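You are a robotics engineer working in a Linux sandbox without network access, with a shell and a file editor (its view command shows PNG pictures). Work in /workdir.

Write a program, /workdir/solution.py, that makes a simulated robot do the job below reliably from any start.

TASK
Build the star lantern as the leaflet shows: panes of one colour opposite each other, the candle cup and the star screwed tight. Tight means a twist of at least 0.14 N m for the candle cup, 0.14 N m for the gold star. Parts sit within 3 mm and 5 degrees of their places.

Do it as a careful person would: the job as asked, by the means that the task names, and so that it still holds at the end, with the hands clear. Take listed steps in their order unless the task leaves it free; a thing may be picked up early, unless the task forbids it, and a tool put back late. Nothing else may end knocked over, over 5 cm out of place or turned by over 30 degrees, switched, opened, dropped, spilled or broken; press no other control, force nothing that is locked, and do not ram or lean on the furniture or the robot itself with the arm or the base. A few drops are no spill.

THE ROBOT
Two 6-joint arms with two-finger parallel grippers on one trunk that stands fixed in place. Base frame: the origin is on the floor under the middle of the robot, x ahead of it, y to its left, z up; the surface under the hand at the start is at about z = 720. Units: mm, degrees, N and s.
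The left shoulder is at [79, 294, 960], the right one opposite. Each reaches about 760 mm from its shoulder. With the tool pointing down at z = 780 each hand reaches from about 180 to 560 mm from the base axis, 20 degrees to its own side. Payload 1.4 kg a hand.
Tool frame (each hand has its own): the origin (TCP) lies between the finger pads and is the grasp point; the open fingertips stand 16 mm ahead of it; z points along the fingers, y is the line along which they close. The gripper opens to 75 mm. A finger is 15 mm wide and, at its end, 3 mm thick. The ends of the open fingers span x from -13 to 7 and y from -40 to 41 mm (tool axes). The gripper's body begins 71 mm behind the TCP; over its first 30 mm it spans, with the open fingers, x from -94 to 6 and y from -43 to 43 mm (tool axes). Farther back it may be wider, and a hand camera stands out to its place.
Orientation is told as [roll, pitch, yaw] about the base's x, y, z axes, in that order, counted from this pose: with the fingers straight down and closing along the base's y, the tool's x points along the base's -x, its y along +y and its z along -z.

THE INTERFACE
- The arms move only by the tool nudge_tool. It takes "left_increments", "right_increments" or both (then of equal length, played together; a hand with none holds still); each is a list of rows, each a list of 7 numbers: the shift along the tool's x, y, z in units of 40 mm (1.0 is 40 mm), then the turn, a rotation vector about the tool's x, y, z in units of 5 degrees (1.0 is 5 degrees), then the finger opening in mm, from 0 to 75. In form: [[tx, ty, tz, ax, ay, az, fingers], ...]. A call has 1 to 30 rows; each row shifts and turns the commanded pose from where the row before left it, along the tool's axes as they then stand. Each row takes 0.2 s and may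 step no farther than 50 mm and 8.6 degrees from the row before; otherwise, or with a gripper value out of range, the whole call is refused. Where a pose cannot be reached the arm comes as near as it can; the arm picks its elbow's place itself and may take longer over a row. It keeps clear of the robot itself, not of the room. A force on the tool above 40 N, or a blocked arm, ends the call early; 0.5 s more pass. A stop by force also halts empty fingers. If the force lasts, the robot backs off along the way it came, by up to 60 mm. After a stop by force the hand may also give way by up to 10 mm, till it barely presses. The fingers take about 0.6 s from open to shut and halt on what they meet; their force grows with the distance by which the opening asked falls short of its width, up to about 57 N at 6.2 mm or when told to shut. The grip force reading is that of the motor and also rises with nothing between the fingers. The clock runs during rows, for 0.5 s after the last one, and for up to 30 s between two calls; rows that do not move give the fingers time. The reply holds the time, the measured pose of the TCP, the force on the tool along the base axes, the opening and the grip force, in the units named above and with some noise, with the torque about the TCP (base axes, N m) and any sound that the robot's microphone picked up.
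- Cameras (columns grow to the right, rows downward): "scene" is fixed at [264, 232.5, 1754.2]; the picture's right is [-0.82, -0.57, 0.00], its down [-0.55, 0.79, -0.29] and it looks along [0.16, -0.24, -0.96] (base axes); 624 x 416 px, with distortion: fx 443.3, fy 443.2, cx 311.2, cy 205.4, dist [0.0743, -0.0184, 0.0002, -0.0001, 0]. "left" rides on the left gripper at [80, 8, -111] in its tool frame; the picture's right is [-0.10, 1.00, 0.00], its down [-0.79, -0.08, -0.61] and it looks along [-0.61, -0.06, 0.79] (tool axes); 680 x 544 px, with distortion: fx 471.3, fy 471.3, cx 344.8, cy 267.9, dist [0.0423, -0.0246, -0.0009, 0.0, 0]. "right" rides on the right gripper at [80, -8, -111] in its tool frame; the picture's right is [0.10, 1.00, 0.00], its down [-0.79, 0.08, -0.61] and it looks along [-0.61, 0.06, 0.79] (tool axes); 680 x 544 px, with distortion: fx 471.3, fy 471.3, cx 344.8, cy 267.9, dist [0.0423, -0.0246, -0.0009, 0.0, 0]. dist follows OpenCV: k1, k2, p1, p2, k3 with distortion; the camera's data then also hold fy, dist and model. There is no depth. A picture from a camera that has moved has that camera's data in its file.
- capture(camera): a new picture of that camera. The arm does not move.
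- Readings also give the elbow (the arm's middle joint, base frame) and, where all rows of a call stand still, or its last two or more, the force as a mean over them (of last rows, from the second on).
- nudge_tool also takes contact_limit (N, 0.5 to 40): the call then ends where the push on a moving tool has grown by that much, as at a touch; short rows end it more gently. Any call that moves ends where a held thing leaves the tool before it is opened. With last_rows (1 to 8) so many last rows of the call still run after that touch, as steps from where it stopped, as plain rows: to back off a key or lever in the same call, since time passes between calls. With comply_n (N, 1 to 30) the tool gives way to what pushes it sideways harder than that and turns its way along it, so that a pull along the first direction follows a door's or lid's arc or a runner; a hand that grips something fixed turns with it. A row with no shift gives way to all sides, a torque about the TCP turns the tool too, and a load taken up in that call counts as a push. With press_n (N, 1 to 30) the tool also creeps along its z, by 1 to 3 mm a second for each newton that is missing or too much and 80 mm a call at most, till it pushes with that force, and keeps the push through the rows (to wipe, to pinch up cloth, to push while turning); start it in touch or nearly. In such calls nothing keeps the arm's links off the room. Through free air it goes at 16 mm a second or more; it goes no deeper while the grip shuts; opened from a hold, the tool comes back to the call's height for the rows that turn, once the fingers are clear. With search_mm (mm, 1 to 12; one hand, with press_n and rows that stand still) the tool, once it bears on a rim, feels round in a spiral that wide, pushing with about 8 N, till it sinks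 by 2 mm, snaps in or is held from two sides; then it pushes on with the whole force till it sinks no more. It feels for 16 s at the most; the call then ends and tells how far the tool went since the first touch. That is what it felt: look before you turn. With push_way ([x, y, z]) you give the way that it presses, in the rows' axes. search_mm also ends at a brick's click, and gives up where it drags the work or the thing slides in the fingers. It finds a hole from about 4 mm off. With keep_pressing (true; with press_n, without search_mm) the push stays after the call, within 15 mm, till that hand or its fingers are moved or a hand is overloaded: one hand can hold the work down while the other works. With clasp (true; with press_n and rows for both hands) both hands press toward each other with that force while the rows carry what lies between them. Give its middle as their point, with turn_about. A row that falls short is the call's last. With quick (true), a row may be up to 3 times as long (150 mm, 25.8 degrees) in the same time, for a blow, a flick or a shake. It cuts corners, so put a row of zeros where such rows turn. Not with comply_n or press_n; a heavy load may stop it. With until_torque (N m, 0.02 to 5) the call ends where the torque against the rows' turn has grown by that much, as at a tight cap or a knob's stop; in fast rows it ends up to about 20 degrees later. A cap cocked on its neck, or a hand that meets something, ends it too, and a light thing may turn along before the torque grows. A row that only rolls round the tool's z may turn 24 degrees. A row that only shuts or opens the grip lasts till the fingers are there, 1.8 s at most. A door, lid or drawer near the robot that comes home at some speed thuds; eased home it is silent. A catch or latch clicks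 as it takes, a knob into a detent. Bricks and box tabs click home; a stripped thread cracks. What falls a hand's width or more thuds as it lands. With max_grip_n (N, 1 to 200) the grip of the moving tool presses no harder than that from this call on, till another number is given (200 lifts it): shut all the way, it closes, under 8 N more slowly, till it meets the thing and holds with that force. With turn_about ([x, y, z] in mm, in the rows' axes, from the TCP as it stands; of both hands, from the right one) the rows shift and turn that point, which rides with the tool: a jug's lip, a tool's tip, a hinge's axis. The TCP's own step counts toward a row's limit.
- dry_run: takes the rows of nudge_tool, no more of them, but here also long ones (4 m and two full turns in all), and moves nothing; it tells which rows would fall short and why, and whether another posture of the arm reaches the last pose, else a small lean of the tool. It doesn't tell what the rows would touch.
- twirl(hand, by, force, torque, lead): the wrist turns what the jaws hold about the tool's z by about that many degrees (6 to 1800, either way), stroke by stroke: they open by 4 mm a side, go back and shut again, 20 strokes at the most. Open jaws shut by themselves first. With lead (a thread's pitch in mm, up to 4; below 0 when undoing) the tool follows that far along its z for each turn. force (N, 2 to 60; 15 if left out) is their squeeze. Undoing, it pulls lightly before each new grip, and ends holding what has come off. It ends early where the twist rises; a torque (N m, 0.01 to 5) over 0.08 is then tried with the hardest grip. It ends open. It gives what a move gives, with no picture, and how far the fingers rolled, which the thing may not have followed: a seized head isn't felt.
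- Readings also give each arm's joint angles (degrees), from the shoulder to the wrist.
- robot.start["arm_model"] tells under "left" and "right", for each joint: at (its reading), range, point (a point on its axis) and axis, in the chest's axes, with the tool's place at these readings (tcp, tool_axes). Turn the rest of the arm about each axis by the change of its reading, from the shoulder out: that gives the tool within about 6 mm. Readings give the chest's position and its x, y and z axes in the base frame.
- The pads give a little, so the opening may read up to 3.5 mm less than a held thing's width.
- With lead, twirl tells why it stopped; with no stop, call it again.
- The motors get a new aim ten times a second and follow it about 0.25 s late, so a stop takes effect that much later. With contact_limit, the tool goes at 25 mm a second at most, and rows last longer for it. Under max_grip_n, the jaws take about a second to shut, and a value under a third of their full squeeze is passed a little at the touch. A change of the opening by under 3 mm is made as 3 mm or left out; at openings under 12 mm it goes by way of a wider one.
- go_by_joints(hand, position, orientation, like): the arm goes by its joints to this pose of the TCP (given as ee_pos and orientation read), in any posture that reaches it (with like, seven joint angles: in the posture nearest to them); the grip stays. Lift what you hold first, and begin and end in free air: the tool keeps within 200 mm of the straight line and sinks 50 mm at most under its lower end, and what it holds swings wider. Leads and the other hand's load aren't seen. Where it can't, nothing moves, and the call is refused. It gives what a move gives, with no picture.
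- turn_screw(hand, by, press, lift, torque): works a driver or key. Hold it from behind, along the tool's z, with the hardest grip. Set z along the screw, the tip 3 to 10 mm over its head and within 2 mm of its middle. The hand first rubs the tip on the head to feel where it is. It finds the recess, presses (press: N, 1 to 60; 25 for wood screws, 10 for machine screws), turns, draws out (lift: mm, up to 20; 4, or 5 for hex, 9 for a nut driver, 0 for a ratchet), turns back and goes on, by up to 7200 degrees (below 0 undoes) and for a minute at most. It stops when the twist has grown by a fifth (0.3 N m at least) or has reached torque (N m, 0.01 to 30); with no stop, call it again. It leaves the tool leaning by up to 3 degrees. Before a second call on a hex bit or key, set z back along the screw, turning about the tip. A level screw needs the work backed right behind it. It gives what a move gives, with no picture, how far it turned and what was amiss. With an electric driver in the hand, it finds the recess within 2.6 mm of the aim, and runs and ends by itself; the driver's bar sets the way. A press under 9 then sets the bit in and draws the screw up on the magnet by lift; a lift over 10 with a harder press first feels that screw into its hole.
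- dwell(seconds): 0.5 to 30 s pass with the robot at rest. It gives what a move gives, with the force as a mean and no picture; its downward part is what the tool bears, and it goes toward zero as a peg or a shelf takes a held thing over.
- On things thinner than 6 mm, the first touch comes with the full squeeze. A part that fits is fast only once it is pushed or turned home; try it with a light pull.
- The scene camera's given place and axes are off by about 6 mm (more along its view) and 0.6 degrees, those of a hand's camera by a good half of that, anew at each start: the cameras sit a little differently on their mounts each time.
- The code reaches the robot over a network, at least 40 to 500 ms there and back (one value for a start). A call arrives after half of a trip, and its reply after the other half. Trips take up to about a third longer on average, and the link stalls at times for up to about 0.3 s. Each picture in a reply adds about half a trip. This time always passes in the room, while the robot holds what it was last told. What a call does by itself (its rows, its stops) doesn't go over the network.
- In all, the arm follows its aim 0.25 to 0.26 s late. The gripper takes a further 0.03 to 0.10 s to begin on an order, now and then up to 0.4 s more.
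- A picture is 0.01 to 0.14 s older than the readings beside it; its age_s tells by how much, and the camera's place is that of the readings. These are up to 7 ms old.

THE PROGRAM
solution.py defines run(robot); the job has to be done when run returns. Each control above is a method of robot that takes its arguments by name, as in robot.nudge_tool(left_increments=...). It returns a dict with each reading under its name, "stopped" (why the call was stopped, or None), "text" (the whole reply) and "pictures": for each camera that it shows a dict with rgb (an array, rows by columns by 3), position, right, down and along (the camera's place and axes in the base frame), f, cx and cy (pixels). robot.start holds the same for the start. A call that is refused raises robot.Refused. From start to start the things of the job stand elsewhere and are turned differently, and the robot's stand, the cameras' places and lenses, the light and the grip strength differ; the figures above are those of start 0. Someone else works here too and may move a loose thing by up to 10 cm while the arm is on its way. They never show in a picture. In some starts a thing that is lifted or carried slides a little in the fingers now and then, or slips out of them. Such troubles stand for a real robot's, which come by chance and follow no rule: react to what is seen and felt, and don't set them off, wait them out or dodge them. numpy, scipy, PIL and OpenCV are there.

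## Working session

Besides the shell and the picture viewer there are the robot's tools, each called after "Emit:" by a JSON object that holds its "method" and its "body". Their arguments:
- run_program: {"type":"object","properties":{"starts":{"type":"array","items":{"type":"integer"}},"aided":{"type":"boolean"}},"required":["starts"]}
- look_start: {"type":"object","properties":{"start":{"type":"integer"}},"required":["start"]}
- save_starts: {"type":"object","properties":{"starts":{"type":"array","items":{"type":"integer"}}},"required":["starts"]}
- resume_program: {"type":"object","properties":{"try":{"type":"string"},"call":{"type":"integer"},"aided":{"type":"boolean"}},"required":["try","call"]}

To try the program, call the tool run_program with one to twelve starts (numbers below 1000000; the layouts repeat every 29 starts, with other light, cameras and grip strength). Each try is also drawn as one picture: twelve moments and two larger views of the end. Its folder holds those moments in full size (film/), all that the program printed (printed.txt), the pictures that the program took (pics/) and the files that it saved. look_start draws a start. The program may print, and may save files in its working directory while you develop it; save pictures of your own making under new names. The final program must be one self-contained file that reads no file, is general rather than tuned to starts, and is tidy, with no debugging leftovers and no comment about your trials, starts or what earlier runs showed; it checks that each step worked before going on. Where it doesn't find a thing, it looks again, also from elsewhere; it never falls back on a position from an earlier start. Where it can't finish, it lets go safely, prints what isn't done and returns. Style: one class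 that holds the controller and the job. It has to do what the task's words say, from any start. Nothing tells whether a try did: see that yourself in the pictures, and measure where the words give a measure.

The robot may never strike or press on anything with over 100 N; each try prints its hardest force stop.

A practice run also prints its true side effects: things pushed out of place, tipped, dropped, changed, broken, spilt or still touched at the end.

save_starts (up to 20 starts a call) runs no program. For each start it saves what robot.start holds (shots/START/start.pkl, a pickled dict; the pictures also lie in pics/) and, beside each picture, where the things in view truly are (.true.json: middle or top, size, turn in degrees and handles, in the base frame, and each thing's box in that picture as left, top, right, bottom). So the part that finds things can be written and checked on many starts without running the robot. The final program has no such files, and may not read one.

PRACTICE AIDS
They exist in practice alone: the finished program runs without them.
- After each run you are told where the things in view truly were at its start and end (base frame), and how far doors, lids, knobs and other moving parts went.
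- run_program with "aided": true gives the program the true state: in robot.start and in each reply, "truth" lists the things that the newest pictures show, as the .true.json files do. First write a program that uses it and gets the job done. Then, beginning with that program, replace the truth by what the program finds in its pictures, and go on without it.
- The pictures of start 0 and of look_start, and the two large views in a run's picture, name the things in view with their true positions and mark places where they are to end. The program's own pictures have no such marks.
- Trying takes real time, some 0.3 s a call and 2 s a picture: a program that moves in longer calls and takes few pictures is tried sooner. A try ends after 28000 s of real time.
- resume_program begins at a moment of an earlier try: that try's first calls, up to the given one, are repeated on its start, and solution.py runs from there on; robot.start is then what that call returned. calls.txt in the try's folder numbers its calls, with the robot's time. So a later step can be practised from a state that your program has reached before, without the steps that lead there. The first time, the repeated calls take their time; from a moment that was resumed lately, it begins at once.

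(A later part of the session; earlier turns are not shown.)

```bash
cd /workdir; cat src/f_screw.py src/f_steps.py src/b_plan.py; cat dev/ghost.py
```

```text
    # ---------------------------------------------------------------- screwing

    def way_to_turn(self, part):
        """The arm, the grip and the headings that give the longest stroke round a part."""
        yaws, ways = np.arange(180, -180, -10), []
        for arm, (number, (height, tilt)) in itertools.product(self.arms, enumerate(THREADED[part.kind].grips)):
            tools = np.array([held_at(part.pose[:3, 3] + height * Z, yaw, tilt) for yaw in yaws])
            scores = self.ease(arm, tools, HANDLING[part.kind].width, [-4], self.obstacles(arm, [part], partner=False))
            for count in range(3, 12):
                runs = sliding_window_view(scores, count).min(1)
                ways.append((runs.max() + 0.25 * count - 0.1 * number, arm, held_at(height * Z, 0, tilt),
                             yaws[runs.argmax()], yaws[runs.argmax() + count - 1]))
        score, *way = max(ways, key=lambda entry: entry[0])
        if score == -np.inf:
            raise Setback(f'no arm can turn the {part.kind}')
        return way

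    def gap_under(self, arm, part, supports):
        """Measures how far a threaded part still stands above its seat. If it is not seen there, it is looked for."""
        views, seat = [self.look(each, [part]) for each in self.arms], part.seat
        part.guess, part.spread = part.pose, spread((0.6, 0.6, 1), (0.5, 0.5, 25 if part.kind == 'star' else 0.1))
        self.measure(views, part, self.loosen(supports))
        if part.score < 0.4:
            self.check_again(arm, part, supports)
            raise Setback(f'the {part.kind} is hard to see on its stud')
        part.gap = part.pose[2, 3] - self.seat_now(seat, supports)[2, 3]
        return part.gap

    def arc(self, arm, part, grip, start, end):
        """The joint path on which a grip goes round a part from one heading to another."""
        postures = self.reach(arm, np.array([pose(part.pose[:3, 3]) @ spun(yaw) @ grip for yaw in np.linspace(start, end, 24)]))
        return np.r_[[arm.joints], postures[1:][np.isfinite(postures[1:]).all(1)]]

    def stroke(self, arm, part, grip, headings, limits):
        """Grips a part and turns it from heading to heading, until the twist twice passes its limit. Gives the twists."""
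        tool, twists = pose(part.pose[:3, 3]) @ spun(headings[0]) @ grip, []
        self.aim(arm, tool, tool[:3, 3], np.diag([0.5, 0.7, 0.5, 0.5, 0.5, 0.5]) @ self.in_axes(tool), 5)
        self.fingers(arm, 0, TURNING_SQUEEZE)
        heading, over = headings[0], 0
        for goal, limit in zip(headings[1:], limits):
            goal = heading - 4 if over else goal
            self.follow(arm, self.arc(arm, part, grip, heading, goal), 0.7, False,
                        (-THREADED[part.kind].push * Z, part.pose[:3, 3]))
            heading = goal
            twists.append(self.reply[arm.name + '_wrist_torque'][2])
            over = over + 1 if twists[-1] > limit else 0
            if over == 2:
                break
        self.relax(arm)
        self.fingers(arm, HANDLING[part.kind].width + SPARE)
        self.play(arm, [arm.aimed] * 2)
        part.pose = part.pose @ spun(heading - headings[0])
        self.follow(arm, self.arc(arm, part, grip, heading, headings[0]), learn=False)
        return np.array(twists), over == 2

    def screw(self, part, supports):
        """Turns a part down its thread. Near the end it goes in short steps, until it resists with well over the twist asked.

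        The first stroke tells what the arm's own friction adds to the twist that is read.
        """
        arm, grip, first, last = self.way_to_turn(part)
        width, steps = HANDLING[part.kind].width, np.linspace(first, last, (first - last) // 13 + 2)
        arm.soon = self.arc(arm, part, grip, first, last)[1::7]
        self.come_up(arm, pose(part.pose[:3, 3]) @ spun(first) @ grip, width)
        self.watch(self.other(arm), part.pose[:3, 3], [part])
        gap = self.gap_under(arm, part, supports)
        self.fingers(arm, width + SPARE)
        limits = self.stroke(arm, part, grip, steps, np.inf + steps)[0] + TIGHT
        for number, turned in enumerate(range(first - last, 2500, first - last)):
            gap = self.gap_under(arm, part, supports) if gap < 2.4 or number % 3 == 0 else gap - 1.25 * (first - last) / 360
            near = gap < 1.4 or turned + first - last > 1000
            if self.stroke(arm, part, grip, steps if near else (first, last), limits if near else [np.inf])[1] and gap < 1.2:
                self.slide(arm, self.tool(arm) @ pose(-STAND_OFF * Z))
                arm.soon = []
                return
        raise Setback(f'the {part.kind} does not get tight')

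    # ---------------------------------------------------------------- the job

    def make_sure(self, parts):
        """Gives the part that is in a hand, or else those of some parts that are still spare, each of them found."""
        spare = [arm.held for arm in self.arms if arm.held] or [part for part in parts if part.seat is None]
        for part in spare:
            if part.pose is None or not (part.firm or self.inspect(part)):
                self.locate(part)
        return [part for part in spare if self.on_lantern(part)] or spare

    def fetch(self, plan):
        """Gets the part of a plan into the hand, and sets it down again if the plan is a detour."""
        arm, part = plan.arm, plan.part
        part.pose = part.pose @ plan.taken
        if arm.held:
            arm.grasp = arm.grasp @ plan.taken
        else:
            self.take(arm, part, plan.grip)
        if plan.place is not None:
            self.set_down(arm, plan.place)

    def install(self, parts, seat, supports=()):
        """Puts one of some parts on a seat, by way of the board if it has to be gripped anew. Gives that part."""
        for _ in range(4):
            plan = self.plan(self.make_sure(parts), self.base.pose @ seat)
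            self.fetch(plan)
            if plan.place is None:
                self.fit_in(plan.arm, seat, plan, supports)
                return plan.part
        raise Setback(f'no grip on the {parts[0].kind} suits its seat')

    def screw_on(self, part, supports):
        if part.seat is None:
            self.install([part], SEATS[part.kind], supports)
        self.screw(part, supports)

    def lay_ready(self, part):
        plan = self.plan_ahead(self.make_sure([part])[0])
        if plan:
            self.fetch(plan)
        self.put_back()

    def post_at(self, turn):
        """The post in a corner of the base. It is put there if there is none, and looked at anew if a picture has missed it."""
        seat = spun(turn) @ SEATS['post']
        for post in self.posts:
            if post.seat is not None and np.linalg.norm((post.seat - seat)[:2, 3]) < 10:
                if post.missed and not any(arm.held for arm in self.arms):
                    self.check_again(self.arms[int(seat[1, 3] < 0)], post, [])
                return post
        return self.install(self.posts, seat)

    def put_pane(self, colour, turn):
        posts = [self.post_at(turn + 90), self.post_at(turn + 180)]
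        self.install([pane for pane in self.panes if pane.colour == colour], spun(turn) @ SEATS['pane'], posts)

    def last_look(self):
        """Makes sure that roof and star have stayed in their places."""
        for arm in self.arms:
            self.roof.spread = self.star.spread = spread(2, 2)
            self.watch(arm, self.roof.pose[:3, 3] + 50 * Z, [self.roof, self.star], (270, 330))
        views = [self.look(arm, [self.roof, self.star]) for arm in self.arms]
        if not all(self.sits(part, part.seat, [self.frame], views) for part in (self.roof, self.star)):
            raise Setback('roof and star are not seen in their places')

    def steps(self):
        """The steps of the leaflet, each with its name."""
        posts = (('far right', 0), ('far left', 90), ('near right', -90), ('near left', 180))
        panes = (('far', 'red', -90), ('near', 'red', 90), ('left', 'green', 0), ('right', 'green', 180))
        return [
            ('finding the parts', self.survey),
            ('the candle cup', lambda: self.install([self.cup], SEATS['cup'])),
            ('screwing the cup tight', lambda: self.screw_on(self.cup, [])),
            ('the candle', lambda: self.install([self.candle], SEATS['candle'])),
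            ('laying the gold star ready', lambda: self.lay_ready(self.star)),
            *[(f'the {name} post', partial(self.post_at, turn)) for name, turn in posts],
            *[(f'the {name} {colour} pane', partial(self.put_pane, colour, turn)) for name, colour, turn in panes],
            ('the top frame', lambda: self.install([self.frame], SEATS['frame'], self.posts)),
            ('the roof', lambda: self.install([self.roof], SEATS['roof'], [self.frame])),
            ('the gold star', lambda: self.install([self.star], SEATS['star'], [self.roof])),
            ('screwing the star tight', lambda: self.screw_on(self.star, [self.roof])),
            ('the last look', self.last_look),
        ]

    def attempt(self, action):
        """Runs an action. Tells whether it went without a setback."""
        try:
            action()
            return True
        except (Setback, self.robot.Refused) as setback:
            self.report(f'Setback: {setback}')
            return False
        finally:
            for arm in self.arms:
                arm.soon = []

    @staticmethod
    def report(words):
        print(words)

    def park(self, arm):
        if np.abs(arm.joints - arm.home).max() > 3:
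            self.travel(arm, arm.home)

    def go_home(self):
        """Takes the empty hands out of the way, the one that is farther from the lantern first. A full one goes if it has to."""
        arms = sorted(self.arms, key=lambda arm: -np.linalg.norm((self.tool(arm) - self.base.pose)[:2, 3]))
        for arm in arms:
            if not arm.held and not self.attempt(partial(self.park, arm)):
                self.park(self.other(arm))
                self.park(arm)

    def put_back(self):
        """Puts a part that is in a hand down on the board or into its rack."""
        for arm in self.arms:
            if arm.held:
                take, = self.ways_to_take([arm.held])
                self.fetch(self.detour([arm.held], [take], [(take.scores, take.turns)] * 2))

    def persist(self, step):
        """Repeats a step after each setback, with choices that vary more and more. Tells whether it got done.

        After every second setback, a part that is in a hand is put back, to be gripped anew.
        """
        for number in range(10):
            self.unrest = 0.1 * number
            done = self.attempt(step)
            if self.board:
                self.attempt(self.go_home)
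            if done:
                return True
            if number % 2:
                self.attempt(self.put_back)
        return False

    def give_up(self, undone):
        """Puts back what the hands hold, takes them away and says what is left to do."""
        self.persist(self.put_back)
        for arm in self.arms:
            if arm.held and not self.attempt(partial(self.set_down, arm, arm.held.origin)) and arm.held:
                self.attempt(partial(self.let_go, arm))
        if self.board:
            self.attempt(self.go_home)
        self.report('Not done: ' + ', '.join(undone) + '.')

    def build(self):
        steps = self.steps()
        for number, (_, step) in enumerate(steps):
            if not self.persist(step):
                return self.give_up([name for name, _ in steps[number:]])
        self.report('The lantern is built.')

    # ---------------------------------------------------------------- keeping clear

    def arm_bodies(self, arm, blur, joints=None, opening=None):
        frames = self.true_links(arm, joints)
        half = (arm.width if opening is None else opening) / 2
        return ([Record(shape=form, pose=frames[n], blur=blur) for n, form in LINK_SHAPES.items()]
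                + [Record(shape=form, pose=frames[4] @ pose(sign * half * Y), blur=blur / 2)
                   for sign, form in FINGERS.items()])

    def other(self, arm):
        return self.arms[arm is self.arms[0]]

    def obstacles(self, arm, ignore=(), partner=True):
        """The solids that an arm has to avoid."""
        surroundings = [Record(shape=SURROUNDINGS, pose=self.board.pose)]
        return self.known([arm.held, *ignore]) + surroundings + (self.arm_bodies(self.other(arm), 12) if partner else [])

    @staticmethod
    def room(points, radii, bodies):
        """For each row of balls, the least distance to each of the bodies' solids, up to 30."""
        planes, boxes = solids_of(bodies)
        grown = np.concatenate([np.full(len(body.shape.boxes), getattr(body, 'blur', 0)) for body in bodies])[:, None]
        low, high = (boxes.min(1) - grown).astype(np.float32), (boxes.max(1) + grown).astype(np.float32)
        near = np.flatnonzero((low < points.max((0, 1)) + 70).all(1) & (high > points.min((0, 1)) - 70).all(1))
        rough = points.astype(np.float32)[..., None]
        apart = sum(np.maximum(np.maximum(low[near, n] - rough[:, :, n], rough[:, :, n] - high[near, n]), 0) ** 2
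                    for n in range(3))
        row, ball, solid = np.nonzero(apart < ((radii + 30) ** 2)[:, None])
        boxed, solid = np.sqrt(apart[row, ball, solid]), near[solid]
        beyond = (np.einsum('nkd,nd->nk', planes[solid, :, :3], points[row, ball]) - planes[solid, :, 3]).max(1, initial=-99)
        least = np.full((len(points), len(planes)), 30.0)
        np.minimum.at(least, (row, solid), np.where(boxed > 0, np.maximum(beyond, boxed), beyond) - radii[ball])
        return least

    def gaps(self, arm, postures, bodies, opening=None, load=None):
        """How far the arm, with its load (points in the tool's frame), stays from each solid and from the trunk."""
        finger = FINGER_BALLS + (0, (arm.width if opening is None else opening) / 2, 0, 0)
        groups = [*LINK_BALLS.items(), (4, finger), (4, finger * (1, -1, 1, 1))]
        if load is not None:
            groups.append((4, np.c_[load, np.zeros(len(load))]))
        radii, least = np.concatenate([balls[:, 3] for _, balls in groups]), []
        for chunk in np.array_split(postures, len(postures) // 40 + 1):
            frames = self.true_links(arm, chunk)
            points = np.concatenate([balls[:, :3] @ frames[n, :, :3, :3].transpose(0, 2, 1) + frames[n, :, None, :3, 3]
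                                     for n, balls in groups], 1)
            trunk = (np.hypot(points[..., 0], np.maximum(np.abs(points[..., 1]) - 330, 0)) - radii - 150
                     + np.maximum(points[..., 2] - radii - 1020, 0))
            least.append(np.c_[self.room(points, radii, bodies), trunk.min(1)])
        return np.concatenate(least)

    def clearance(self, arm, postures, bodies, opening=None, load=None):
        return self.gaps(arm, postures, bodies, opening, load).min(1)

    @staticmethod
    def load_of(arm):
        return placed(arm.grasp, arm.held.shape.cloud) if arm.held else None

    def route(self, arm, goal, margin=16):
        """A joint path to a posture that keeps clear of everything, or None."""
        bodies, load = self.obstacles(arm), self.load_of(arm)
        ends = np.array([arm.joints, goal])
        at_ends, weights = self.gaps(arm, ends, bodies, load=load), np.array([9, 9, 7, 4, 3, 2])
        if at_ends[1].min() < -2:
            return None
        at_ends = np.minimum(at_ends, at_ends.min(1, keepdims=True).clip(7))

        def free(postures):
            away = np.linalg.norm((postures[:, None] - ends) * weights, axis=2)
            needed = np.minimum(margin, (at_ends - 1.5 + 0.15 * away[..., None]).min(1))
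            needed[:, -1] = at_ends[:, -1].min() - 4
            fine = (self.gaps(arm, postures, bodies, load=load) >= needed).all(1)
            if arm.held:
                fine &= self.over_table(self.tool(arm, postures)[:, :3, 3]) | (away.min(1) < 80)
            return fine

        nodes, known, upward = ends, {}, np.array([0, -1, 0.25, 0.6, 0, 0])
        risen = self.reach(arm, np.concatenate([lifted(self.tool(arm, ends), height) for height in (20, 45, 90, 150, 220)]))
        for scatter in (0, 0.15, 0.5, 1, 1, 1.5, 2):
            if scatter:
                first, second = (self.random.choice(nodes[:20], 30) for _ in range(2))
                extra = first + self.random.random((30, 1)) * (second - first) + self.random.uniform(0, 20, (30, 1)) * upward
                extra = extra + scatter * self.random.normal(0, (8, 6, 10, 12, 12, 12), (30, 6))
            else:
                extra = np.concatenate([ends + rise * upward for rise in (7, 14, 22, 32)] + [risen[self.leeway(risen) > 0]])
            extra = np.clip(extra, LOWEST, HIGHEST)
            nodes = np.r_[nodes, extra[free(extra)]]
            costs = np.linalg.norm((nodes[:, None] - nodes) * weights, axis=2) + 40
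            for _ in range(70):
                for pair, fine in known.items():
                    costs[pair] = costs[pair[::-1]] = costs[pair] * fine
                before, chain = dijkstra(costs, indices=1, return_predecessors=True)[1], [0]
                while before[chain[-1]] >= 0:
                    chain.append(before[chain[-1]])
                if len(chain) == 1:
                    break
                for a, b in zip(chain, chain[1:]):
                    if (a, b) not in known:
                        known[a, b] = free(np.linspace(nodes[a], nodes[b], int(costs[a, b] / 18) + 1)).all()
                    if not known[a, b]:
                        break
                else:
                    return nodes[chain]
        return None

    def over_table(self, points):
        local = placed(inverse(self.board.pose), points)
        return (local[..., 0] > -262) & (np.abs(local[..., 1]) < 470)

    def travel(self, arm, goal, path=None):
        """Takes the arm to a posture through free air. If the other arm is in the way, that one gives way."""
        other = self.other(arm)
        if np.isnan(goal).any():
            raise Setback(f'a goal of the {arm.name} arm is out of reach')
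        if self.clearance(arm, goal[None], self.arm_bodies(other, 12), load=self.load_of(arm))[0] < 15:
            self.travel(other, other.home)
        for _ in range(3):
            self.anchor(arm)
            path = self.route(arm, goal) if path is None else path
            if path is None and not other.held and np.abs(other.joints - other.home).max() > 5:
                self.travel(other, other.home)
                path = self.route(arm, goal)
            for margin in (7, 7, 3):
                path = self.route(arm, goal, margin) if path is None else path
            if path is None:
                raise Setback(f'no free way for the {arm.name} arm')
            done = self.follow(arm, np.concatenate([np.linspace(a, b, 8) for a, b in zip(path, path[1:])]))
            self.check_hold(arm)
            if done and not arm.adrift and np.abs(arm.joints - goal).max() < 3:
                return
            path = None
        raise Setback(f'the {arm.name} arm does not get to its goal')

    @staticmethod
    def leeway(postures):
        """How many degrees the joints have to their limits; negative out of reach."""
        return np.nan_to_num(np.minimum(postures - LOWEST, HIGHEST - postures).min(-1), nan=-1)

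    def straight(self, arm, start, end, count=8):
        """The postures along a straight move of the tool; NaN where it leaves the reach."""
        change = difference(end, start)
        return self.reach(arm, np.array([moved(start, share * change) for share in np.linspace(0, 1, count)]))

    def slide(self, arm, goal, speed=0.4, push=None):
        """Moves the tool straight to a pose, as far as it can reach."""
        path = self.straight(arm, self.tool(arm), goal, 12)
        path = [arm.joints, *path[1:][np.isfinite(path[1:]).all(1)]]
        done = len(path) > 1 and self.follow(arm, path, speed, False, push)
        self.check_hold(arm)
        return done
# kinematic dry run of the whole job with perfect vision: ghost.py start[:seed] ...
exec(open('/workdir/dev/off.py').read())
import sys,traceback
class Ghost(LanternBuilder):
    def anchor(s,arm): arm.aimed=arm.joints
    def play(s,arm,aims,**k):
        arm.width=arm.opening if arm.opening else s.wid
        s.reply={arm.name+'_wrist_torque':[0,0,s.tw],arm.name+'_wrist_force':0};return True
    def follow(s,arm,path,*a,**k):
        path=np.array(path);fine=np.concatenate([np.linspace(a,b,3) for a,b in zip(path,path[1:])])
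        who=[f.name for f in traceback.extract_stack()[-4:-1]]
        bodies=s.obstacles(arm,[s.cur] if s.cur is not None else []);g=s.gaps(arm,fine,bodies)
        names=[getattr(b,'kind','arm/env') for b in bodies for _ in b.shape.solids]+['trunk']
        if g.min()<-0.5: s.notes.append(f'TOUCH {s.step} {arm.name[0]} {names[g.min(0).argmin()]} {g.min():.1f} at {g.min(1).argmin()}/{len(g)} {"/".join(who)}')
        arm.joints=arm.aimed=path[-1];s.carry_along(arm);s.moves+=1
        if 'stroke' in who and k.get('learn',True): s.turned+=1;s.tw=max(s.turned-20,0)*0.3;s.reply[arm.name+'_wrist_torque'][2]=s.tw
        return True
    def route(s,arm,goal,margin=16):
        r=super().route(arm,goal,margin)
        if r is None and margin<10:
            bodies=s.obstacles(arm);g=s.gaps(arm,np.array([arm.joints,goal]),bodies,load=s.load_of(arm))
            names=[getattr(b,'kind','arm/env') for b in bodies for _ in b.shape.solids]+['trunk']
            s.notes.append(f'NOROUTE {[f.name for f in traceback.extract_stack()[-5:-2]]} {[(names[r.argmin()],round(r.min(),1)) for r in g]} held {bool(arm.held)} over {s.over_table(s.tool(arm,np.array([arm.joints,goal]))[:,:3,3])} q {arm.joints.round()} {goal.round()}')
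        return r
    def trim(s,arm,goal,*a): arm.joints=goal;s.carry_along(arm);return True
    def swing(s,arm,depth,*a): s.slide(arm,lifted(s.tool(arm),-depth))
    def overlaps(s,*a): return np.array([4,4])
    def swing_in(s,arm,mouth,sup,b): s.swing(arm,arm.held.pose[2,3]-s.seat_now(mouth,sup)[2,3]+(3 if mouth[2,2]<0.999 else 5));return True
    def look(s,arm,unsure=()):
        v=Record(pose=s.tool(arm)@arm.mount,sure=True,fair=True,**arm.lens);s.screen(arm,v);return v
    def measure(s,views,part,loose=()):
        part.pose=part.guess
        for b in [part,*loose]: b.score,b.marks,b.hits,b.doubt=0.8,100,80,spread(0.1,0.1)
    def see_grasp(s,arm): s.carry_along(arm)
    def take(s,arm,part,grip): s.wid=HANDLING[part.kind].width;s.cur=part;s.notes.append(arm.name[0]);super().take(arm,part,grip)
    def screw(s,part,sup): s.turned=0;s.tw=0;s.cur=part;s.wid=HANDLING[part.kind].width;super().screw(part,sup)
    def gap_under(s,arm,part,sup): return 1
    def report(s,w): s.notes.append(f'[{s.step}: {w}]')
    def watch(s,arm,*a,**k):
        r=super().watch(arm,*a,**k)
        if not r: s.notes.append(f'NOWATCH {s.step}')
        return r
for a in sys.argv[1:]:
    n,seed=(list(map(int,a.split(':')))+[0])[:2];t=time.process_time()
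    L=fake(n);L.__class__=Ghost;L.notes=[];L.moves=0;L.tw=0;L.cur=None;L.random=np.random.default_rng(seed);rg=np.random.default_rng(seed+n)
    L.robot.Refused=EOFError
    for arm in L.arms:
        arm.errors=rg.normal(size=30)*ARM_DOUBT*0.7*(seed>0)*(np.arange(30)<24);arm.doubt=arm.doubt/25;arm.aimed=arm.joints
    for k,(name,step) in enumerate(L.steps()[1:]):
        L.step=k
        try:
            if not L.persist(step): L.notes.append('FAILED '+name);break
        except Exception: L.notes.append(traceback.format_exc()[-700:]);break
    out=[]
    for x in L.notes:
        if not out or out[-1]!=x or len(x)==1: out.append(x)
    print(a,'%.0fs'%(time.process_time()-t),L.moves,' '.join(out),flush=True)
```

```bash
cd /workdir; ls runs | tail -15; for d in runs/035_*; do echo $d; grep -m5 "  find" $d/log.txt | cut -c1-130; done; sed -n 1,219p src/c_vision.py | grep -n "def \|score\|marks" 
```

```text
033_start84
033_start86
034_start59
035_start26
035_start33
035_start38
035_start39
035_start54
035_start55
035_start57
035_start58
035_start59
035_start60
035_start67
035_start84
runs/035_start26
[8 13s]   find frame scene True 0.86 true [-0.5 -0.6 -0. ] t0 y-108.0
[8 13s]   find roof scene True 0.8 true [-1.2  1.1 -0.5] t0 y-115.0
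[8 13s]   find candle scene True 0.59 true [ 1.1 -0.   0. ] t0 y-1.0
[8 13s]   find cup scene True 0.6 true [ 0.1 -0.5  0. ] t0 y78.0
[8 13s]   find star scene True 0.59 true [ 1.  -1.  -0.5] t102 y-172.0
runs/035_start33
[8 11s]   find frame scene True 0.8 true [-0.1 -0.8 -0.1] t0 y90.0
[8 11s]   find roof scene True 0.83 true [-0.9  0.3 -0.5] t0 y-158.0
[8 11s]   find candle scene True 0.58 true [ 1.  -0.8  0. ] t0 y-24.0
[8 11s]   find cup scene True 0.59 true [-0.7 -0.7  0. ] t0 y-30.0
[8 11s]   find star scene True 0.59 true [-0.9 -0.   2.9] t89 y112.0
runs/035_start38
[8 15s]   find frame scene True 0.83 true [-0.5 -1.5 -0.1] t0 y103.0
[8 15s]   find roof scene True 0.76 true [-0.8  0.9 -0.4] t0 y-169.0
[8 15s]   find candle scene True 0.54 true [0.7 0.4 0. ] t0 y78.0
[8 15s]   find cup scene True 0.54 true [-0.3  0.6  0. ] t0 y-122.0
[8 15s]   find star scene True 0.56 true [ 21.4  -1.6 -18.4] t106 y85.0
runs/035_start39
[8 12s]   find frame scene True 0.79 true [-0.6 -0.6 -0. ] t0 y-180.0
[8 12s]   find roof scene True 0.75 true [-0.1  0.8 -0.5] t0 y28.0
[8 12s]   find candle scene True 0.54 true [ 1.5 -0.7  0. ] t0 y-147.0
[8 12s]   find cup scene True 0.59 true [ 1.2 -0.8  0. ] t0 y131.0
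[8 12s]   find star scene True 0.49 true [-1.9 12.   0.5] t106 y-171.0
runs/035_start54
[8 12s]   find frame scene True 0.89 true [-0.4 -0.5 -0. ] t0 y-101.0
[8 12s]   find roof scene True 0.78 true [-1.2  1.6 -0.5] t0 y83.0
[8 12s]   find candle scene True 0.59 true [ 1.6 -0.1  0. ] t0 y-13.0
[8 12s]   find cup scene True 0.54 true [-0.1 -0.2  0. ] t0 y12.0
[8 12s]   find star scene True 0.53 true [  6.6 -13.8  -1.4] t105 y14.0
runs/035_start55
[8 14s]   find frame scene True 0.87 true [-0.5 -0.6 -0. ] t0 y-108.0
[8 14s]   find roof scene True 0.79 true [-1.6  1.5 -0.5] t0 y-115.0
[8 14s]   find candle scene True 0.56 true [ 1.1 -0.6  0. ] t0 y-1.0
[8 14s]   find cup scene True 0.58 true [-0.3 -1.2 -1. ] t0 y78.0
[8 14s]   find star scene True 0.59 true [ 1.3 -1.3 -1.5] t102 y-172.0
runs/035_start57
[8 13s]   find frame scene True 0.86 true [-0.6 -0.9 -0. ] t0 y129.0
[8 13s]   find roof scene True 0.84 true [-0.1  1.  -0.5] t0 y-174.0
[8 13s]   find candle scene True 0.64 true [ 1.4 -0.9 -7. ] t0 y-163.0
[8 13s]   find cup scene True 0.54 true [-1.1 -0.2  0. ] t0 y-75.0
[8 13s]   find star scene True 0.51 true [-1.8  1.3 -0.4] t0 y-90.0
runs/035_start58
[8 15s]   find frame scene True 0.82 true [-0.4 -0.5 -0.1] t0 y-38.0
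[8 15s]   find roof scene True 0.79 true [-0.3  0.4 -0.5] t0 y-90.0
[8 15s]   find candle scene True 0.52 true [ 0.9 -0.8  0. ] t0 y-8.0
[8 15s]   find cup scene True 0.61 true [-0.1 -1.2 -0. ] t0 y-148.0
[8 15s]   find star scene True 0.64 true [-0.7 -0.1  6.9] t105 y36.0
runs/035_start59
[8 14s]   find frame scene True 0.84 true [ 0.1 -1.1 -0.1] t0 y114.0
[8 14s]   find roof scene True 0.84 true [-1.2  1.7 -0.5] t0 y120.0
[8 14s]   find candle scene True 0.61 true [ 1.6 -0.5  0. ] t0 y36.0
[8 14s]   find cup scene True 0.56 true [-0.1  0.   0. ] t0 y-60.0
[8 14s]   find star scene True 0.61 true [ 2.1 -1.4 -6.2] t111 y-26.0
runs/035_start60
[8 16s]   find frame scene True 0.7 true [-0.2 -0.  -0. ] t0 y-42.0
[8 16s]   find roof scene True 0.47 true [  47.5 -363.4   -0.6] t0 y54.0
[8 16s]   find candle scene False 0 true None
[8 16s]   find cup scene True 0.5 true [ 77.7 142.7  -1. ] t0 y-95.0
[8 16s]   find star scene True 0.39 true [-202.4 -412.4   -4.9] t106 y-115.0
runs/035_start67
[8 16s]   find frame scene False 0 true None
[8 16s]   find roof scene True 0.45 true [169.3 134.5   8.5] t0 y-169.0
[8 16s]   find candle scene False 0 true None
[8 16s]   find cup scene False 0 true None
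[8 16s]   find star scene False 0 true None
runs/035_start84
[8 12s]   find frame scene True 0.88 true [-0.4 -0.8 -0. ] t0 y-108.0
[8 12s]   find roof scene True 0.83 true [-1.4  1.2 -0.5] t0 y-115.0
[8 12s]   find candle scene True 0.59 true [ 0.9 -0.4  0. ] t0 y-1.0
[8 12s]   find cup scene True 0.54 true [-0.3 -0.5  0. ] t0 y78.0
[8 12s]   find star scene True 0.65 true [ 0.9 -1.7 -1.2] t102 y-172.0
5:    def view_of(picture, name):
15:    def project(view, points):
26:    def at_height(view, pixels, height):
33:    def visible(self, view, points, bodies):
53:    def edge_marks(view, body, spacing):
69:    def outlines(self, view, bodies, others, spacing=5.0):
70:        """For each body, those of its edge marks that the view can see."""
71:        marks = [self.edge_marks(view, body, spacing) for body in bodies]
72:        points = np.concatenate([placed(body.pose, mark[0]) for body, mark in zip(bodies, marks)])
73:        shown = np.split(self.visible(view, points, [*bodies, *others]), np.cumsum([len(mark[0]) for mark in marks]))
74:        return [(mark[0][seen], mark[1][seen]) for mark, seen in zip(marks, shown)]
76:    def traced(self, view, body, marks):
78:        points = placed(body.pose, marks[0])
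80:        tangents = unit(self.project(view, placed(body.pose, marks[0] + marks[1])) - pixels)
84:    def nearest_edges(view, pixels, normals, width):
101:    def solve(self, matches, free, width, rounds=2):
130:    def matched(self, view, body, marks, width):
131:        """Pairs a body's marks with the picture edges within about some width."""
132:        _, pixels, normals = self.traced(view, body, marks)
134:        return view, body, marks[0], pixels + offsets[:, None] * normals, normals, weights
136:    def fit(self, views, bodies, free, others=(), widths=(3, 2, 1.4, 1, 0.8)):
137:        """Refines poses by their edges. Each view and body is told how many marks it has and what share fits."""
141:                marks = [mark for view in views for mark in self.outlines(view, bodies, others)]
142:            matches = [self.matched(view, body, mark, width) for (view, body), mark in zip(pairs, marks) if len(mark[0])]
145:            item.marks = item.hits = 0
149:                item.marks += len(own)
152:            item.score = item.hits / (item.marks + 5)
155:    def edge_maps(view):
176:    def search(self, view, bodies, item, starts, radius, others=(), keep=1, fixed=True):
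182:        origin, guess, found, marks = item.pose, item.guess, [], None
185:            if marks is None or item is not view:
186:                marks = self.outlines(view, bodies, others, 3.0 * view.scale)
187:                stride = 1 + sum(len(mark[0]) for mark in marks) // 400
188:                marks = [(points[::stride], along[::stride]) for points, along in marks]
189:            traces = [self.traced(view, body, mark) for body, mark in zip(bodies, marks)]
198:                found.append((best, start, marks, traces, (np.array(cell) - span) * view.scale))
201:        for _, start, marks, traces, shift in sorted(found, key=lambda entry: -entry[0])[:keep]:
205:                        for body, mark, trace in zip(bodies, marks, traces) for axis in np.eye(2)], [item], 8 + radius / 4)
210:    def match(self, view, bodies, item, starts, radius, others=(), keep=3):
216:            if item.score > best[0]:
217:                best = item.score, item.marks, item.pose, item.doubt
218:        item.score, item.marks, item.pose, item.doubt = best
219:        return item.score
```

```bash
cd /workdir; cat src/b_arm.py; cat dev/st.py; cat dev/off.py
```

```text
    # ---------------------------------------------------------------- where the arms truly are

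    def loads(self, arm, joints):
        """The hand's weight on each joint, scaled to about one."""
        frames = self.links(arm, joints)
        middle = frames[4] @ (-35, 0, -110, 1)
        levers = [np.cross(frames[n, ..., :3, axis], (middle - frames[n, ..., 3])[..., :3])[..., 2] / -scale
                  for n, axis, scale in ((0, 1, 450), (1, 1, 300), (2, 1, 120), (3, 0, 70), (3, 2, 12))]
        return np.stack([0 * levers[0]] + levers, -1)

    def skew(self, arm, joints):
        """By how much the joints truly stand off their readings, as far as the pictures have shown."""
        load = self.loads(arm, joints)
        _, offset, sag, play, free = arm.errors.reshape(5, 6)
        return offset + sag * load + play * np.tanh(5 * load) + free

    @staticmethod
    def stand(arm):
        return moved(pose(arm.foot), arm.errors[:6]) @ pose(-arm.foot)

    def true_links(self, arm, joints=None):
        joints = arm.joints if joints is None else joints
        return self.stand(arm) @ self.links(arm, joints + self.skew(arm, joints))

    def tool(self, arm, joints=None):
        return self.true_links(arm, joints)[-1]

    def reach(self, arm, tools):
        """The joint readings at which the true tool has these poses; NaN where it cannot."""
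        true = self.backward(arm, inverse(self.stand(arm)) @ tools)
        joints, near = true.copy(), ((true > LOWEST - 8) & (true < HIGHEST + 8)).all(-1)
        joints[near] -= self.skew(arm, true[near] - self.skew(arm, true[near]))
        return np.where(((joints > LOWEST) & (joints < HIGHEST)).all(-1, keepdims=True), joints, np.nan)

    def error_map(self, arm, point):
        """How each of the arm's errors shifts and turns a point that rides on the tool."""
        jacobian, load = self.jacobian(arm, arm.joints, point), self.loads(arm, arm.joints)
        stand = np.eye(6)
        stand[:3, 3:] = np.radians(np.cross(np.eye(3), point - arm.foot)).T
        return np.c_[stand, jacobian, jacobian * load, jacobian * np.tanh(5 * load), jacobian]

    def learn(self, arm, view):
        """Takes a hand camera's fitted pose into the estimate of its arm's errors."""
        gain = arm.doubt @ self.error_map(arm, view.guess[:3, 3]).T @ np.linalg.inv(view.spread)
        arm.errors = arm.errors + gain @ difference(view.pose, view.guess)
        kept = np.linalg.inv(np.linalg.inv(view.spread) + np.linalg.inv(9 * view.doubt))
        arm.doubt = arm.doubt - gain @ (view.spread - kept) @ gain.T
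        self.carry_along(arm)

    def carry_along(self, arm):
        if arm.held:
            arm.held.pose = self.tool(arm) @ arm.grasp

    def read(self, reply):
        """Takes over the readings of a reply. The tool's pose refines the coarser joint readings.

        A link trails its motor by its backlash, but a brisk step throws it ahead.
        """
        self.reply = reply
        for arm in self.arms:
            read = np.array(reply[arm.name + '_joint angles'])[[0, 1, 3, 4, 5, 6]]
            joints = (read - (0, 0, 90, 90, 90, 0)) * (-arm.side, 1, 1, 1, arm.side, arm.side)
            axes = Rotation.from_euler('xyz', reply[arm.name + '_orientation'], degrees=True).as_matrix() @ DOWN
            tool, scale = pose(reply[arm.name + '_ee_pos'], axes), np.array([3, 3, 3, 1, 1, 1.0])
            jacobian = self.jacobian(arm, joints, tool[:3, 3]) / scale[:, None]
            miss = difference(tool, self.forward(arm, joints)) / scale
            joints = joints + np.linalg.solve(jacobian.T @ jacobian + np.eye(6), jacobian.T @ miss)
            step, arm.motors = joints - arm.motors, joints
            joints = np.where(np.abs(step) > THROW, joints + np.sign(step) * BACKLASH,
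                              np.clip(arm.joints, joints - BACKLASH, joints + BACKLASH))
            fade = np.r_[np.ones(24), np.exp(-np.abs(joints - arm.joints) / 8)]
            arm.errors = arm.errors * fade
            arm.doubt = arm.doubt * np.outer(fade, fade) + np.diag((1 - fade ** 2) * ARM_DOUBT ** 2)
            arm.joints, arm.width = joints, reply[arm.name + '_gripper_width']
            self.carry_along(arm)

    # ---------------------------------------------------------------- moving against joint friction

    def band(self, arm, joints):
        """How far each joint's aim has to lie off the middle of its friction band to keep it moving."""
        return arm.wear * (FRICTION + LOAD_FRICTION * np.abs(self.loads(arm, joints)))

    def resting(self, arm, joints):
        """The aim that keeps joints in the middle of their friction band, under the weight of the hand and its part."""
        aim = joints - SAG * self.loads(arm, joints)
        if arm.held:
            middle = placed(self.forward(arm, joints) @ arm.grasp, arm.held.shape.middle * Z)
            aim = aim + self.lean(arm, joints, HANDLING[arm.held.kind].weight * Z, middle)
        return aim

    def anchor(self, arm):
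        """Gives the arm an absolute aim where it stands, as the sum of many steps does not stay true."""
        for rise in (0, 2):
            arm.aimed = np.clip(self.resting(arm, arm.joints) - (0, rise, 0, 0, 0, 0), LOWEST, HIGHEST)
            tool = self.forward(arm, arm.aimed)
            angles = Rotation.from_matrix(tool[:3, :3] @ DOWN).as_euler('xyz', degrees=True)
            try:
                self.read(self.robot.go_by_joints(hand=arm.name, position=tool[:3, 3].tolist(), orientation=angles.tolist()))
                arm.adrift = False
                return
            except self.robot.Refused:
                continue
        arm.aimed, arm.adrift = arm.joints, True

    def play(self, arm, aims, **options):
        """Sends joint aims, one a row. Tells whether they all ran."""
        rows = []
        for aim in aims:
            for count in range(1, 9):
                tools = self.forward(arm, np.linspace(arm.aimed, aim, count + 1))
                steps = np.array([difference(step, np.eye(4)) for step in inverse(tools[:-1]) @ tools[1:]])
                if (np.linalg.norm(steps.reshape(-1, 2, 3), axis=2) < (49, 8.4)).all():
                    break
            rows += [[*(step[:3] / 40).tolist(), *(step[3:] / 5).tolist(), float(arm.opening)] for step in steps]
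            arm.aimed = aim
        for chunk in np.array_split(rows, -(-len(rows) // 30)):
            self.read(self.robot.nudge_tool(**{arm.name + '_increments': chunk.tolist()}, max_grip_n=arm.squeeze, **options))
            if self.reply['stopped']:
                arm.stop = self.reply['stopped']
                self.anchor(arm)
                return False
        return True

    def lean(self, arm, joints, force, point):
        """How far the aims must lie beyond the joints for a point on the tool to bear on something with a force."""
        return np.degrees(self.jacobian(arm, joints, point)[:3].T @ force) / STIFFNESS

    def follow(self, arm, path, speed=1.0, learn=True, push=None, **options):
        """Runs along a joint path, with each joint's aim ahead of it by its friction, or keeping up a push."""
        path = np.array(path)
        tools, turns = self.forward(arm, path), np.diff(path, axis=0)
        lengths = np.maximum(np.linalg.norm(np.diff(tools[:, :3, 3], axis=0), axis=1) / 28, np.abs(turns).max(1) / 5)
        marks = np.r_[0, np.cumsum(lengths + 1e-6)]
        share = np.linspace(0, 1, int(1.4 * marks[-1] / speed) + 3)
        share = marks[-1] * share ** 2 * (3 - 2 * share)
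        postures = np.array([np.interp(share, marks, column) for column in path.T]).T
        ways, steps = np.zeros(6), np.diff(postures, axis=0)
        aims = []
        for posture, step in zip(postures[1:], steps):
            ways = np.where(np.abs(step) > 0.15 / len(steps), np.sign(step), ways)
            lean = self.lean(arm, posture, *push) if push else 0
            aims.append(self.resting(arm, posture) + ways * self.band(arm, posture) + lean)
        done = self.play(arm, aims + [aims[-1], aims[-1] if push else self.resting(arm, path[-1])], **options)
        if done and learn:
            short = (path[-1] - arm.joints) * ways * (np.abs(steps[-3:].sum(0)) > 0.4) / self.band(arm, path[-1])
            arm.wear = np.clip(arm.wear + np.clip(0.15 * short, -0.05, 0.05), 0.6, 1.6)
        return done

    def trim(self, arm, goal, point, weights, tries=10):
        """Taps single joints with short pulses until the weighted miss of a point on the tool is below one."""
        choices = np.array(list(itertools.product((0, 1), repeat=6)), float)[1:]
        jacobian = weights @ self.jacobian(arm, goal, point)
        effect, band = (jacobian ** 2).sum(0), self.band(arm, goal)
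        for attempt in range(tries):
            miss = jacobian @ (goal - arm.joints)
            if miss @ miss < 1 + 0.2 * max(attempt - 3, 0):
                return True
            used = jacobian * choices[:, None]
            normal = used.transpose(0, 2, 1) @ used + np.diag(0.1 * effect + 1e-3)
            steps = np.linalg.solve(normal, (miss @ used)[..., None])[..., 0]
            scatter = choices * band * 0.1 + 0.3 * np.abs(steps)
            step = steps[(((miss - steps @ jacobian.T) ** 2).sum(1) + scatter ** 2 @ effect).argmin()]
            ways, before = np.sign(step), arm.joints
            side = (ways > 0).astype(int), np.arange(6)
            pulse = self.resting(arm, before) + ways * arm.kick[side] * band + 1.2 * step
            if not self.play(arm, [pulse, pulse, self.resting(arm, before + step)]):
                return False
            gone = (arm.joints - before) * ways
            change = 0.5 * (np.abs(step) - gone) / band + 0.07 * (gone < 0.04)
            arm.kick[side] += np.abs(ways) * np.clip(change, -0.25, 0.25)
            arm.kick = np.clip(arm.kick, 0.5, 2.2)
        return np.linalg.norm(jacobian @ (goal - arm.joints)) < 1

    def relax(self, arm):
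        """Lets the arm rest where it stands, without pushing."""
        self.play(arm, [self.resting(arm, arm.joints)] * 2)

    def fingers(self, arm, opening, squeeze=None):
        """Sets the opening, or shuts the fingers with a given force."""
        arm.opening, arm.squeeze = min(opening, 75), squeeze or arm.squeeze
        self.play(arm, [arm.aimed] * (3 if opening == 0 else 1))
import sys,glob,re;sys.path.insert(0,'/workdir/dev')
from lib import *
np.set_printoptions(precision=1,suppress=True,linewidth=200,floatmode='fixed')
def state(run,n):
    run=glob.glob(f'/workdir/runs/{run}*')[0];f=max(x for x in glob.glob(run+'/ck/[0-9]*.pkl') if int(x[-8:-4])<=n) if isinstance(n,int) else f'{run}/ck/{n}.pkl'
    L=restore(Record(start=None,Refused=KeyError),f);L.offline=1;L.log=lambda *a:print(*a);return L
def near(L,arm,q=None,opening=None):
    bodies=L.obstacles(arm);g=L.gaps(arm,np.array([arm.joints if q is None else q]),bodies,opening,L.load_of(arm))[0]
    names=[getattr(b,'kind','arm/env') for b in bodies for _ in b.shape.solids]+['trunk']
    return [(names[i],round(g[i],1)) for i in np.argsort(g)[:4]]
exec(open('/workdir/dev/lib.py').read())
import json
def truth(n):
    seen={}
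    for c in('scene','left','right'):
        for t in json.load(open(f'/workdir/shots/{n}/pics/000_{c}.true.json'))['things']: seen[(t['name'],tuple(t['centre']))]=t
    return list(seen.values())
def fake(n,full=True):
    st=pickle.load(open(f'/workdir/shots/{n}/start.pkl','rb'))
    L=LanternBuilder(Record(start=st,capture=lambda camera:st))
    if not full: return L
    th=truth(n);p=min((t['centre'] for t in th if t['name']=='grooved post'),key=lambda c:c[1]);B=np.array([p[0]+130,p[1]-200,729])
    L.board,L.base=L.add('board',pose(B)),L.add('base',pose(B))
    L.posts=[L.add('post',pose(B)@s) for s in RACKS['post'].sockets];L.panes=[L.add('pane',pose(B)@s@spun(1.9,X)) for s in RACKS['pane'].sockets]
    for t in th:
        k=KIND.get(t['name'])
        if k in('cup','candle','frame','roof','star'):
            R=rotation([0,0,t['yaw']])@rotation([t['tilt'] if k=='star' else 0,0,0])
            setattr(L,k,L.add(k,pose(np.array(t['centre'])-R[:,2]*t['size'][2]/2+(k=='star')*1.2*Z,R)))
    for p,c in zip(L.panes,('red','green')*2): p.colour=c
    for a in L.arms: a.joints=a.home.copy()
    return L
```

```bash
cd /workdir; for s in 60 67; do ls runs/035_start$s/pics | head -8; done; python - <<'E'
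import cv2,glob,numpy as np
rows=[]
for s in (60,67):
    fs=sorted(glob.glob(f'/workdir/runs/035_start{s}/pics/*scene.png'))[:3]
    print(fs)
    rows.append(np.hstack([cv2.imread(f) for f in fs[1:3]]))
cv2.imwrite('/workdir/tmp/m.png',np.vstack(rows))
E
head -40 runs/035_start67/log.txt | cut -c1-170
```

```text
000_left.json
000_left.png
000_right.json
000_right.png
000_scene.json
000_scene.png
003_scene.json
003_scene.png
000_left.json
000_left.png
000_right.json
000_right.png
000_scene.json
000_scene.png
003_scene.json
003_scene.png
['/workdir/runs/035_start60/pics/000_scene.png', '/workdir/runs/035_start60/pics/003_scene.png', '/workdir/runs/035_start60/pics/010_scene.png']
['/workdir/runs/035_start67/pics/000_scene.png', '/workdir/runs/035_start67/pics/003_scene.png', '/workdir/runs/035_start67/pics/010_scene.png']
[0 0s] STEP -1 finding the parts cpu 3 MB 132
[8 16s]   find frame scene False 0 true None
[8 16s]   find roof scene True 0.45 true [169.3 134.5   8.5] t0 y-169.0
[8 16s]   find candle scene False 0 true None
[8 16s]   find cup scene False 0 true None
[8 16s]   find star scene False 0 true None
[11 32s] look left sure 0.85 504 chg [12.71 17.67 -0.6   0.22 -1.43 -0.46] cpu 1.3
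[14 42s] look left sure 0.83 842 chg [ 0.87  7.4  -2.32 -0.18 -0.83 -0.  ] cpu 0.6
[17 48s] look left sure 0.82 708 chg [ 0.38  2.43 -2.31  0.21  0.16  0.01] cpu 0.6
[23 65s] look right sure 0.76 425 chg [24.11 15.91 -1.96 -1.61  0.98  3.87] cpu 1.1
[27 76s] look right sure 0.64 709 chg [-2.71  2.23 -1.65  0.3   0.61 -0.  ] cpu 0.6
[30 81s] look right sure 0.76 546 chg [ 5.05 -2.92 -0.57 -0.55  0.73 -0.16] cpu 0.6
[36 100s] look right sure 0.7 411 chg [-2.73 -0.2  -0.91  0.65  0.03 -0.22] cpu 0.4
[38 108s] CHECKPOINT step0 38
[38 108s] STEP 0 the candle cup cpu 23 MB 175
[39 108s]   find cup scene False 0 true None
[40 108s]   find cup scene False 0 true None
[44 118s] look right sure 0.81 319 chg [ 0.7  -1.05 -1.57  0.42 -0.42 -0.1 ] cpu 0.5
[44 118s]   find cup right True 0.8 true [-0.  -0.1 -0.3] t0 y-122.0
[47 127s] look left fair 0.46 700 chg [-0.31 -0.44  0.59 -0.06  0.05 -0.09] cpu 0.5
[47 127s]   measure cup 0.74 66 chg [ 0.04  2.34 -0.12 -0.01 -0.01 -0.  ] vague 2.15 true [-0.  -2.4 -0.2] t0 y-122.0
[47 127s] PLAN cup left 3.75 grip [ 0.  0. 25.] tilt 35 berth h0 lean0 cpu 1
[54 146s] look left sure 0.71 277 chg [ 2.23  0.62  0.61  0.35  0.27 -0.05] cpu 0.4
[54 146s]   measure cup 0.68 118 chg [ 0.31 -2.24  0.17  0.05 -0.16 -0.25] vague 1.29 true [-0.3 -0.2 -0.4] t0 y-122.0
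[61 158s]   trim True 4 [ 1.02 -0.02 -2.18 -0.06 -0.33 -0.01] -> [-0.38  0.12 -1.72  0.44 -0.64  0.07]
[64 162s]   grasp 0.7 112 chg [-0.87 -0.    0.26 -0.15  0.19  0.12] w 30.6
[64 162s] TOOK cup 30.6 59.5
[67 167s] look left sure 0.8 253 chg [-0.76 -2.02 -0.09  0.08  0.19 -0.44] cpu 0.5
[67 167s]   measure cup 0.76 116 chg [ 0.03 -0.39 -0.05  0.09  0.02  0.  ] vague 0.93 true [-0.2  0.4 -0.3] t1 y-145.0
[70 176s] look right sure 0.69 327 chg [-1.65  2.74  2.4  -0.    0.15  0.07] cpu 0.5
[71 176s] look left sure 0.8 250 chg [ 0.39 -0.3   0.22  0.03  0.01  0.02] cpu 0.4
[71 176s]   measure cup 0.71 148 chg [-0.23  0.27  0.29  0.19 -0.01 -0.  ] vague 0.44 true [-0.1  0.1 -0.9] t0 y-145.0
[71 176s]   line 5 [-1.99 -0.92 20.85  0.47  0.13 -0.25]
[77 186s]   trim True 4 [ 2.3  -1.72  0.34 -0.23 -0.28 -0.13] -> [ 0.25  0.24 -0.59 -0.17  0.33  0.38]
[78 186s] look right sure 0.71 306 chg [-0.41  0.72  0.96 -0.1  -0.03  0.05] cpu 0.5
[79 186s] look left sure 0.85 234 chg [-0.14  0.06  0.27  0.07  0.08 -0.04] cpu 0.4
[79 186s]   measure cup 0.7 147 chg [-0.04 -0.04 -0.1  -0.07 -0.   -0.  ] vague 0.44 true [ 0.2  0.2 -0.4] t1 y-145.0
[79 186s]    obs [ 0.97 -1.15  5.43 -0.18 -0.73 -0.38] base [0.11 0.   0.03] sc [(0.82, 350)]
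[79 186s]   line 5 [ 0.89 -1.24  5.43 -0.19 -0.73 -0.39]
[80 186s] look right sure 0.72 304 chg [-0.18  0.35  0.45 -0.02 -0.02  0.03] cpu 0.5
```

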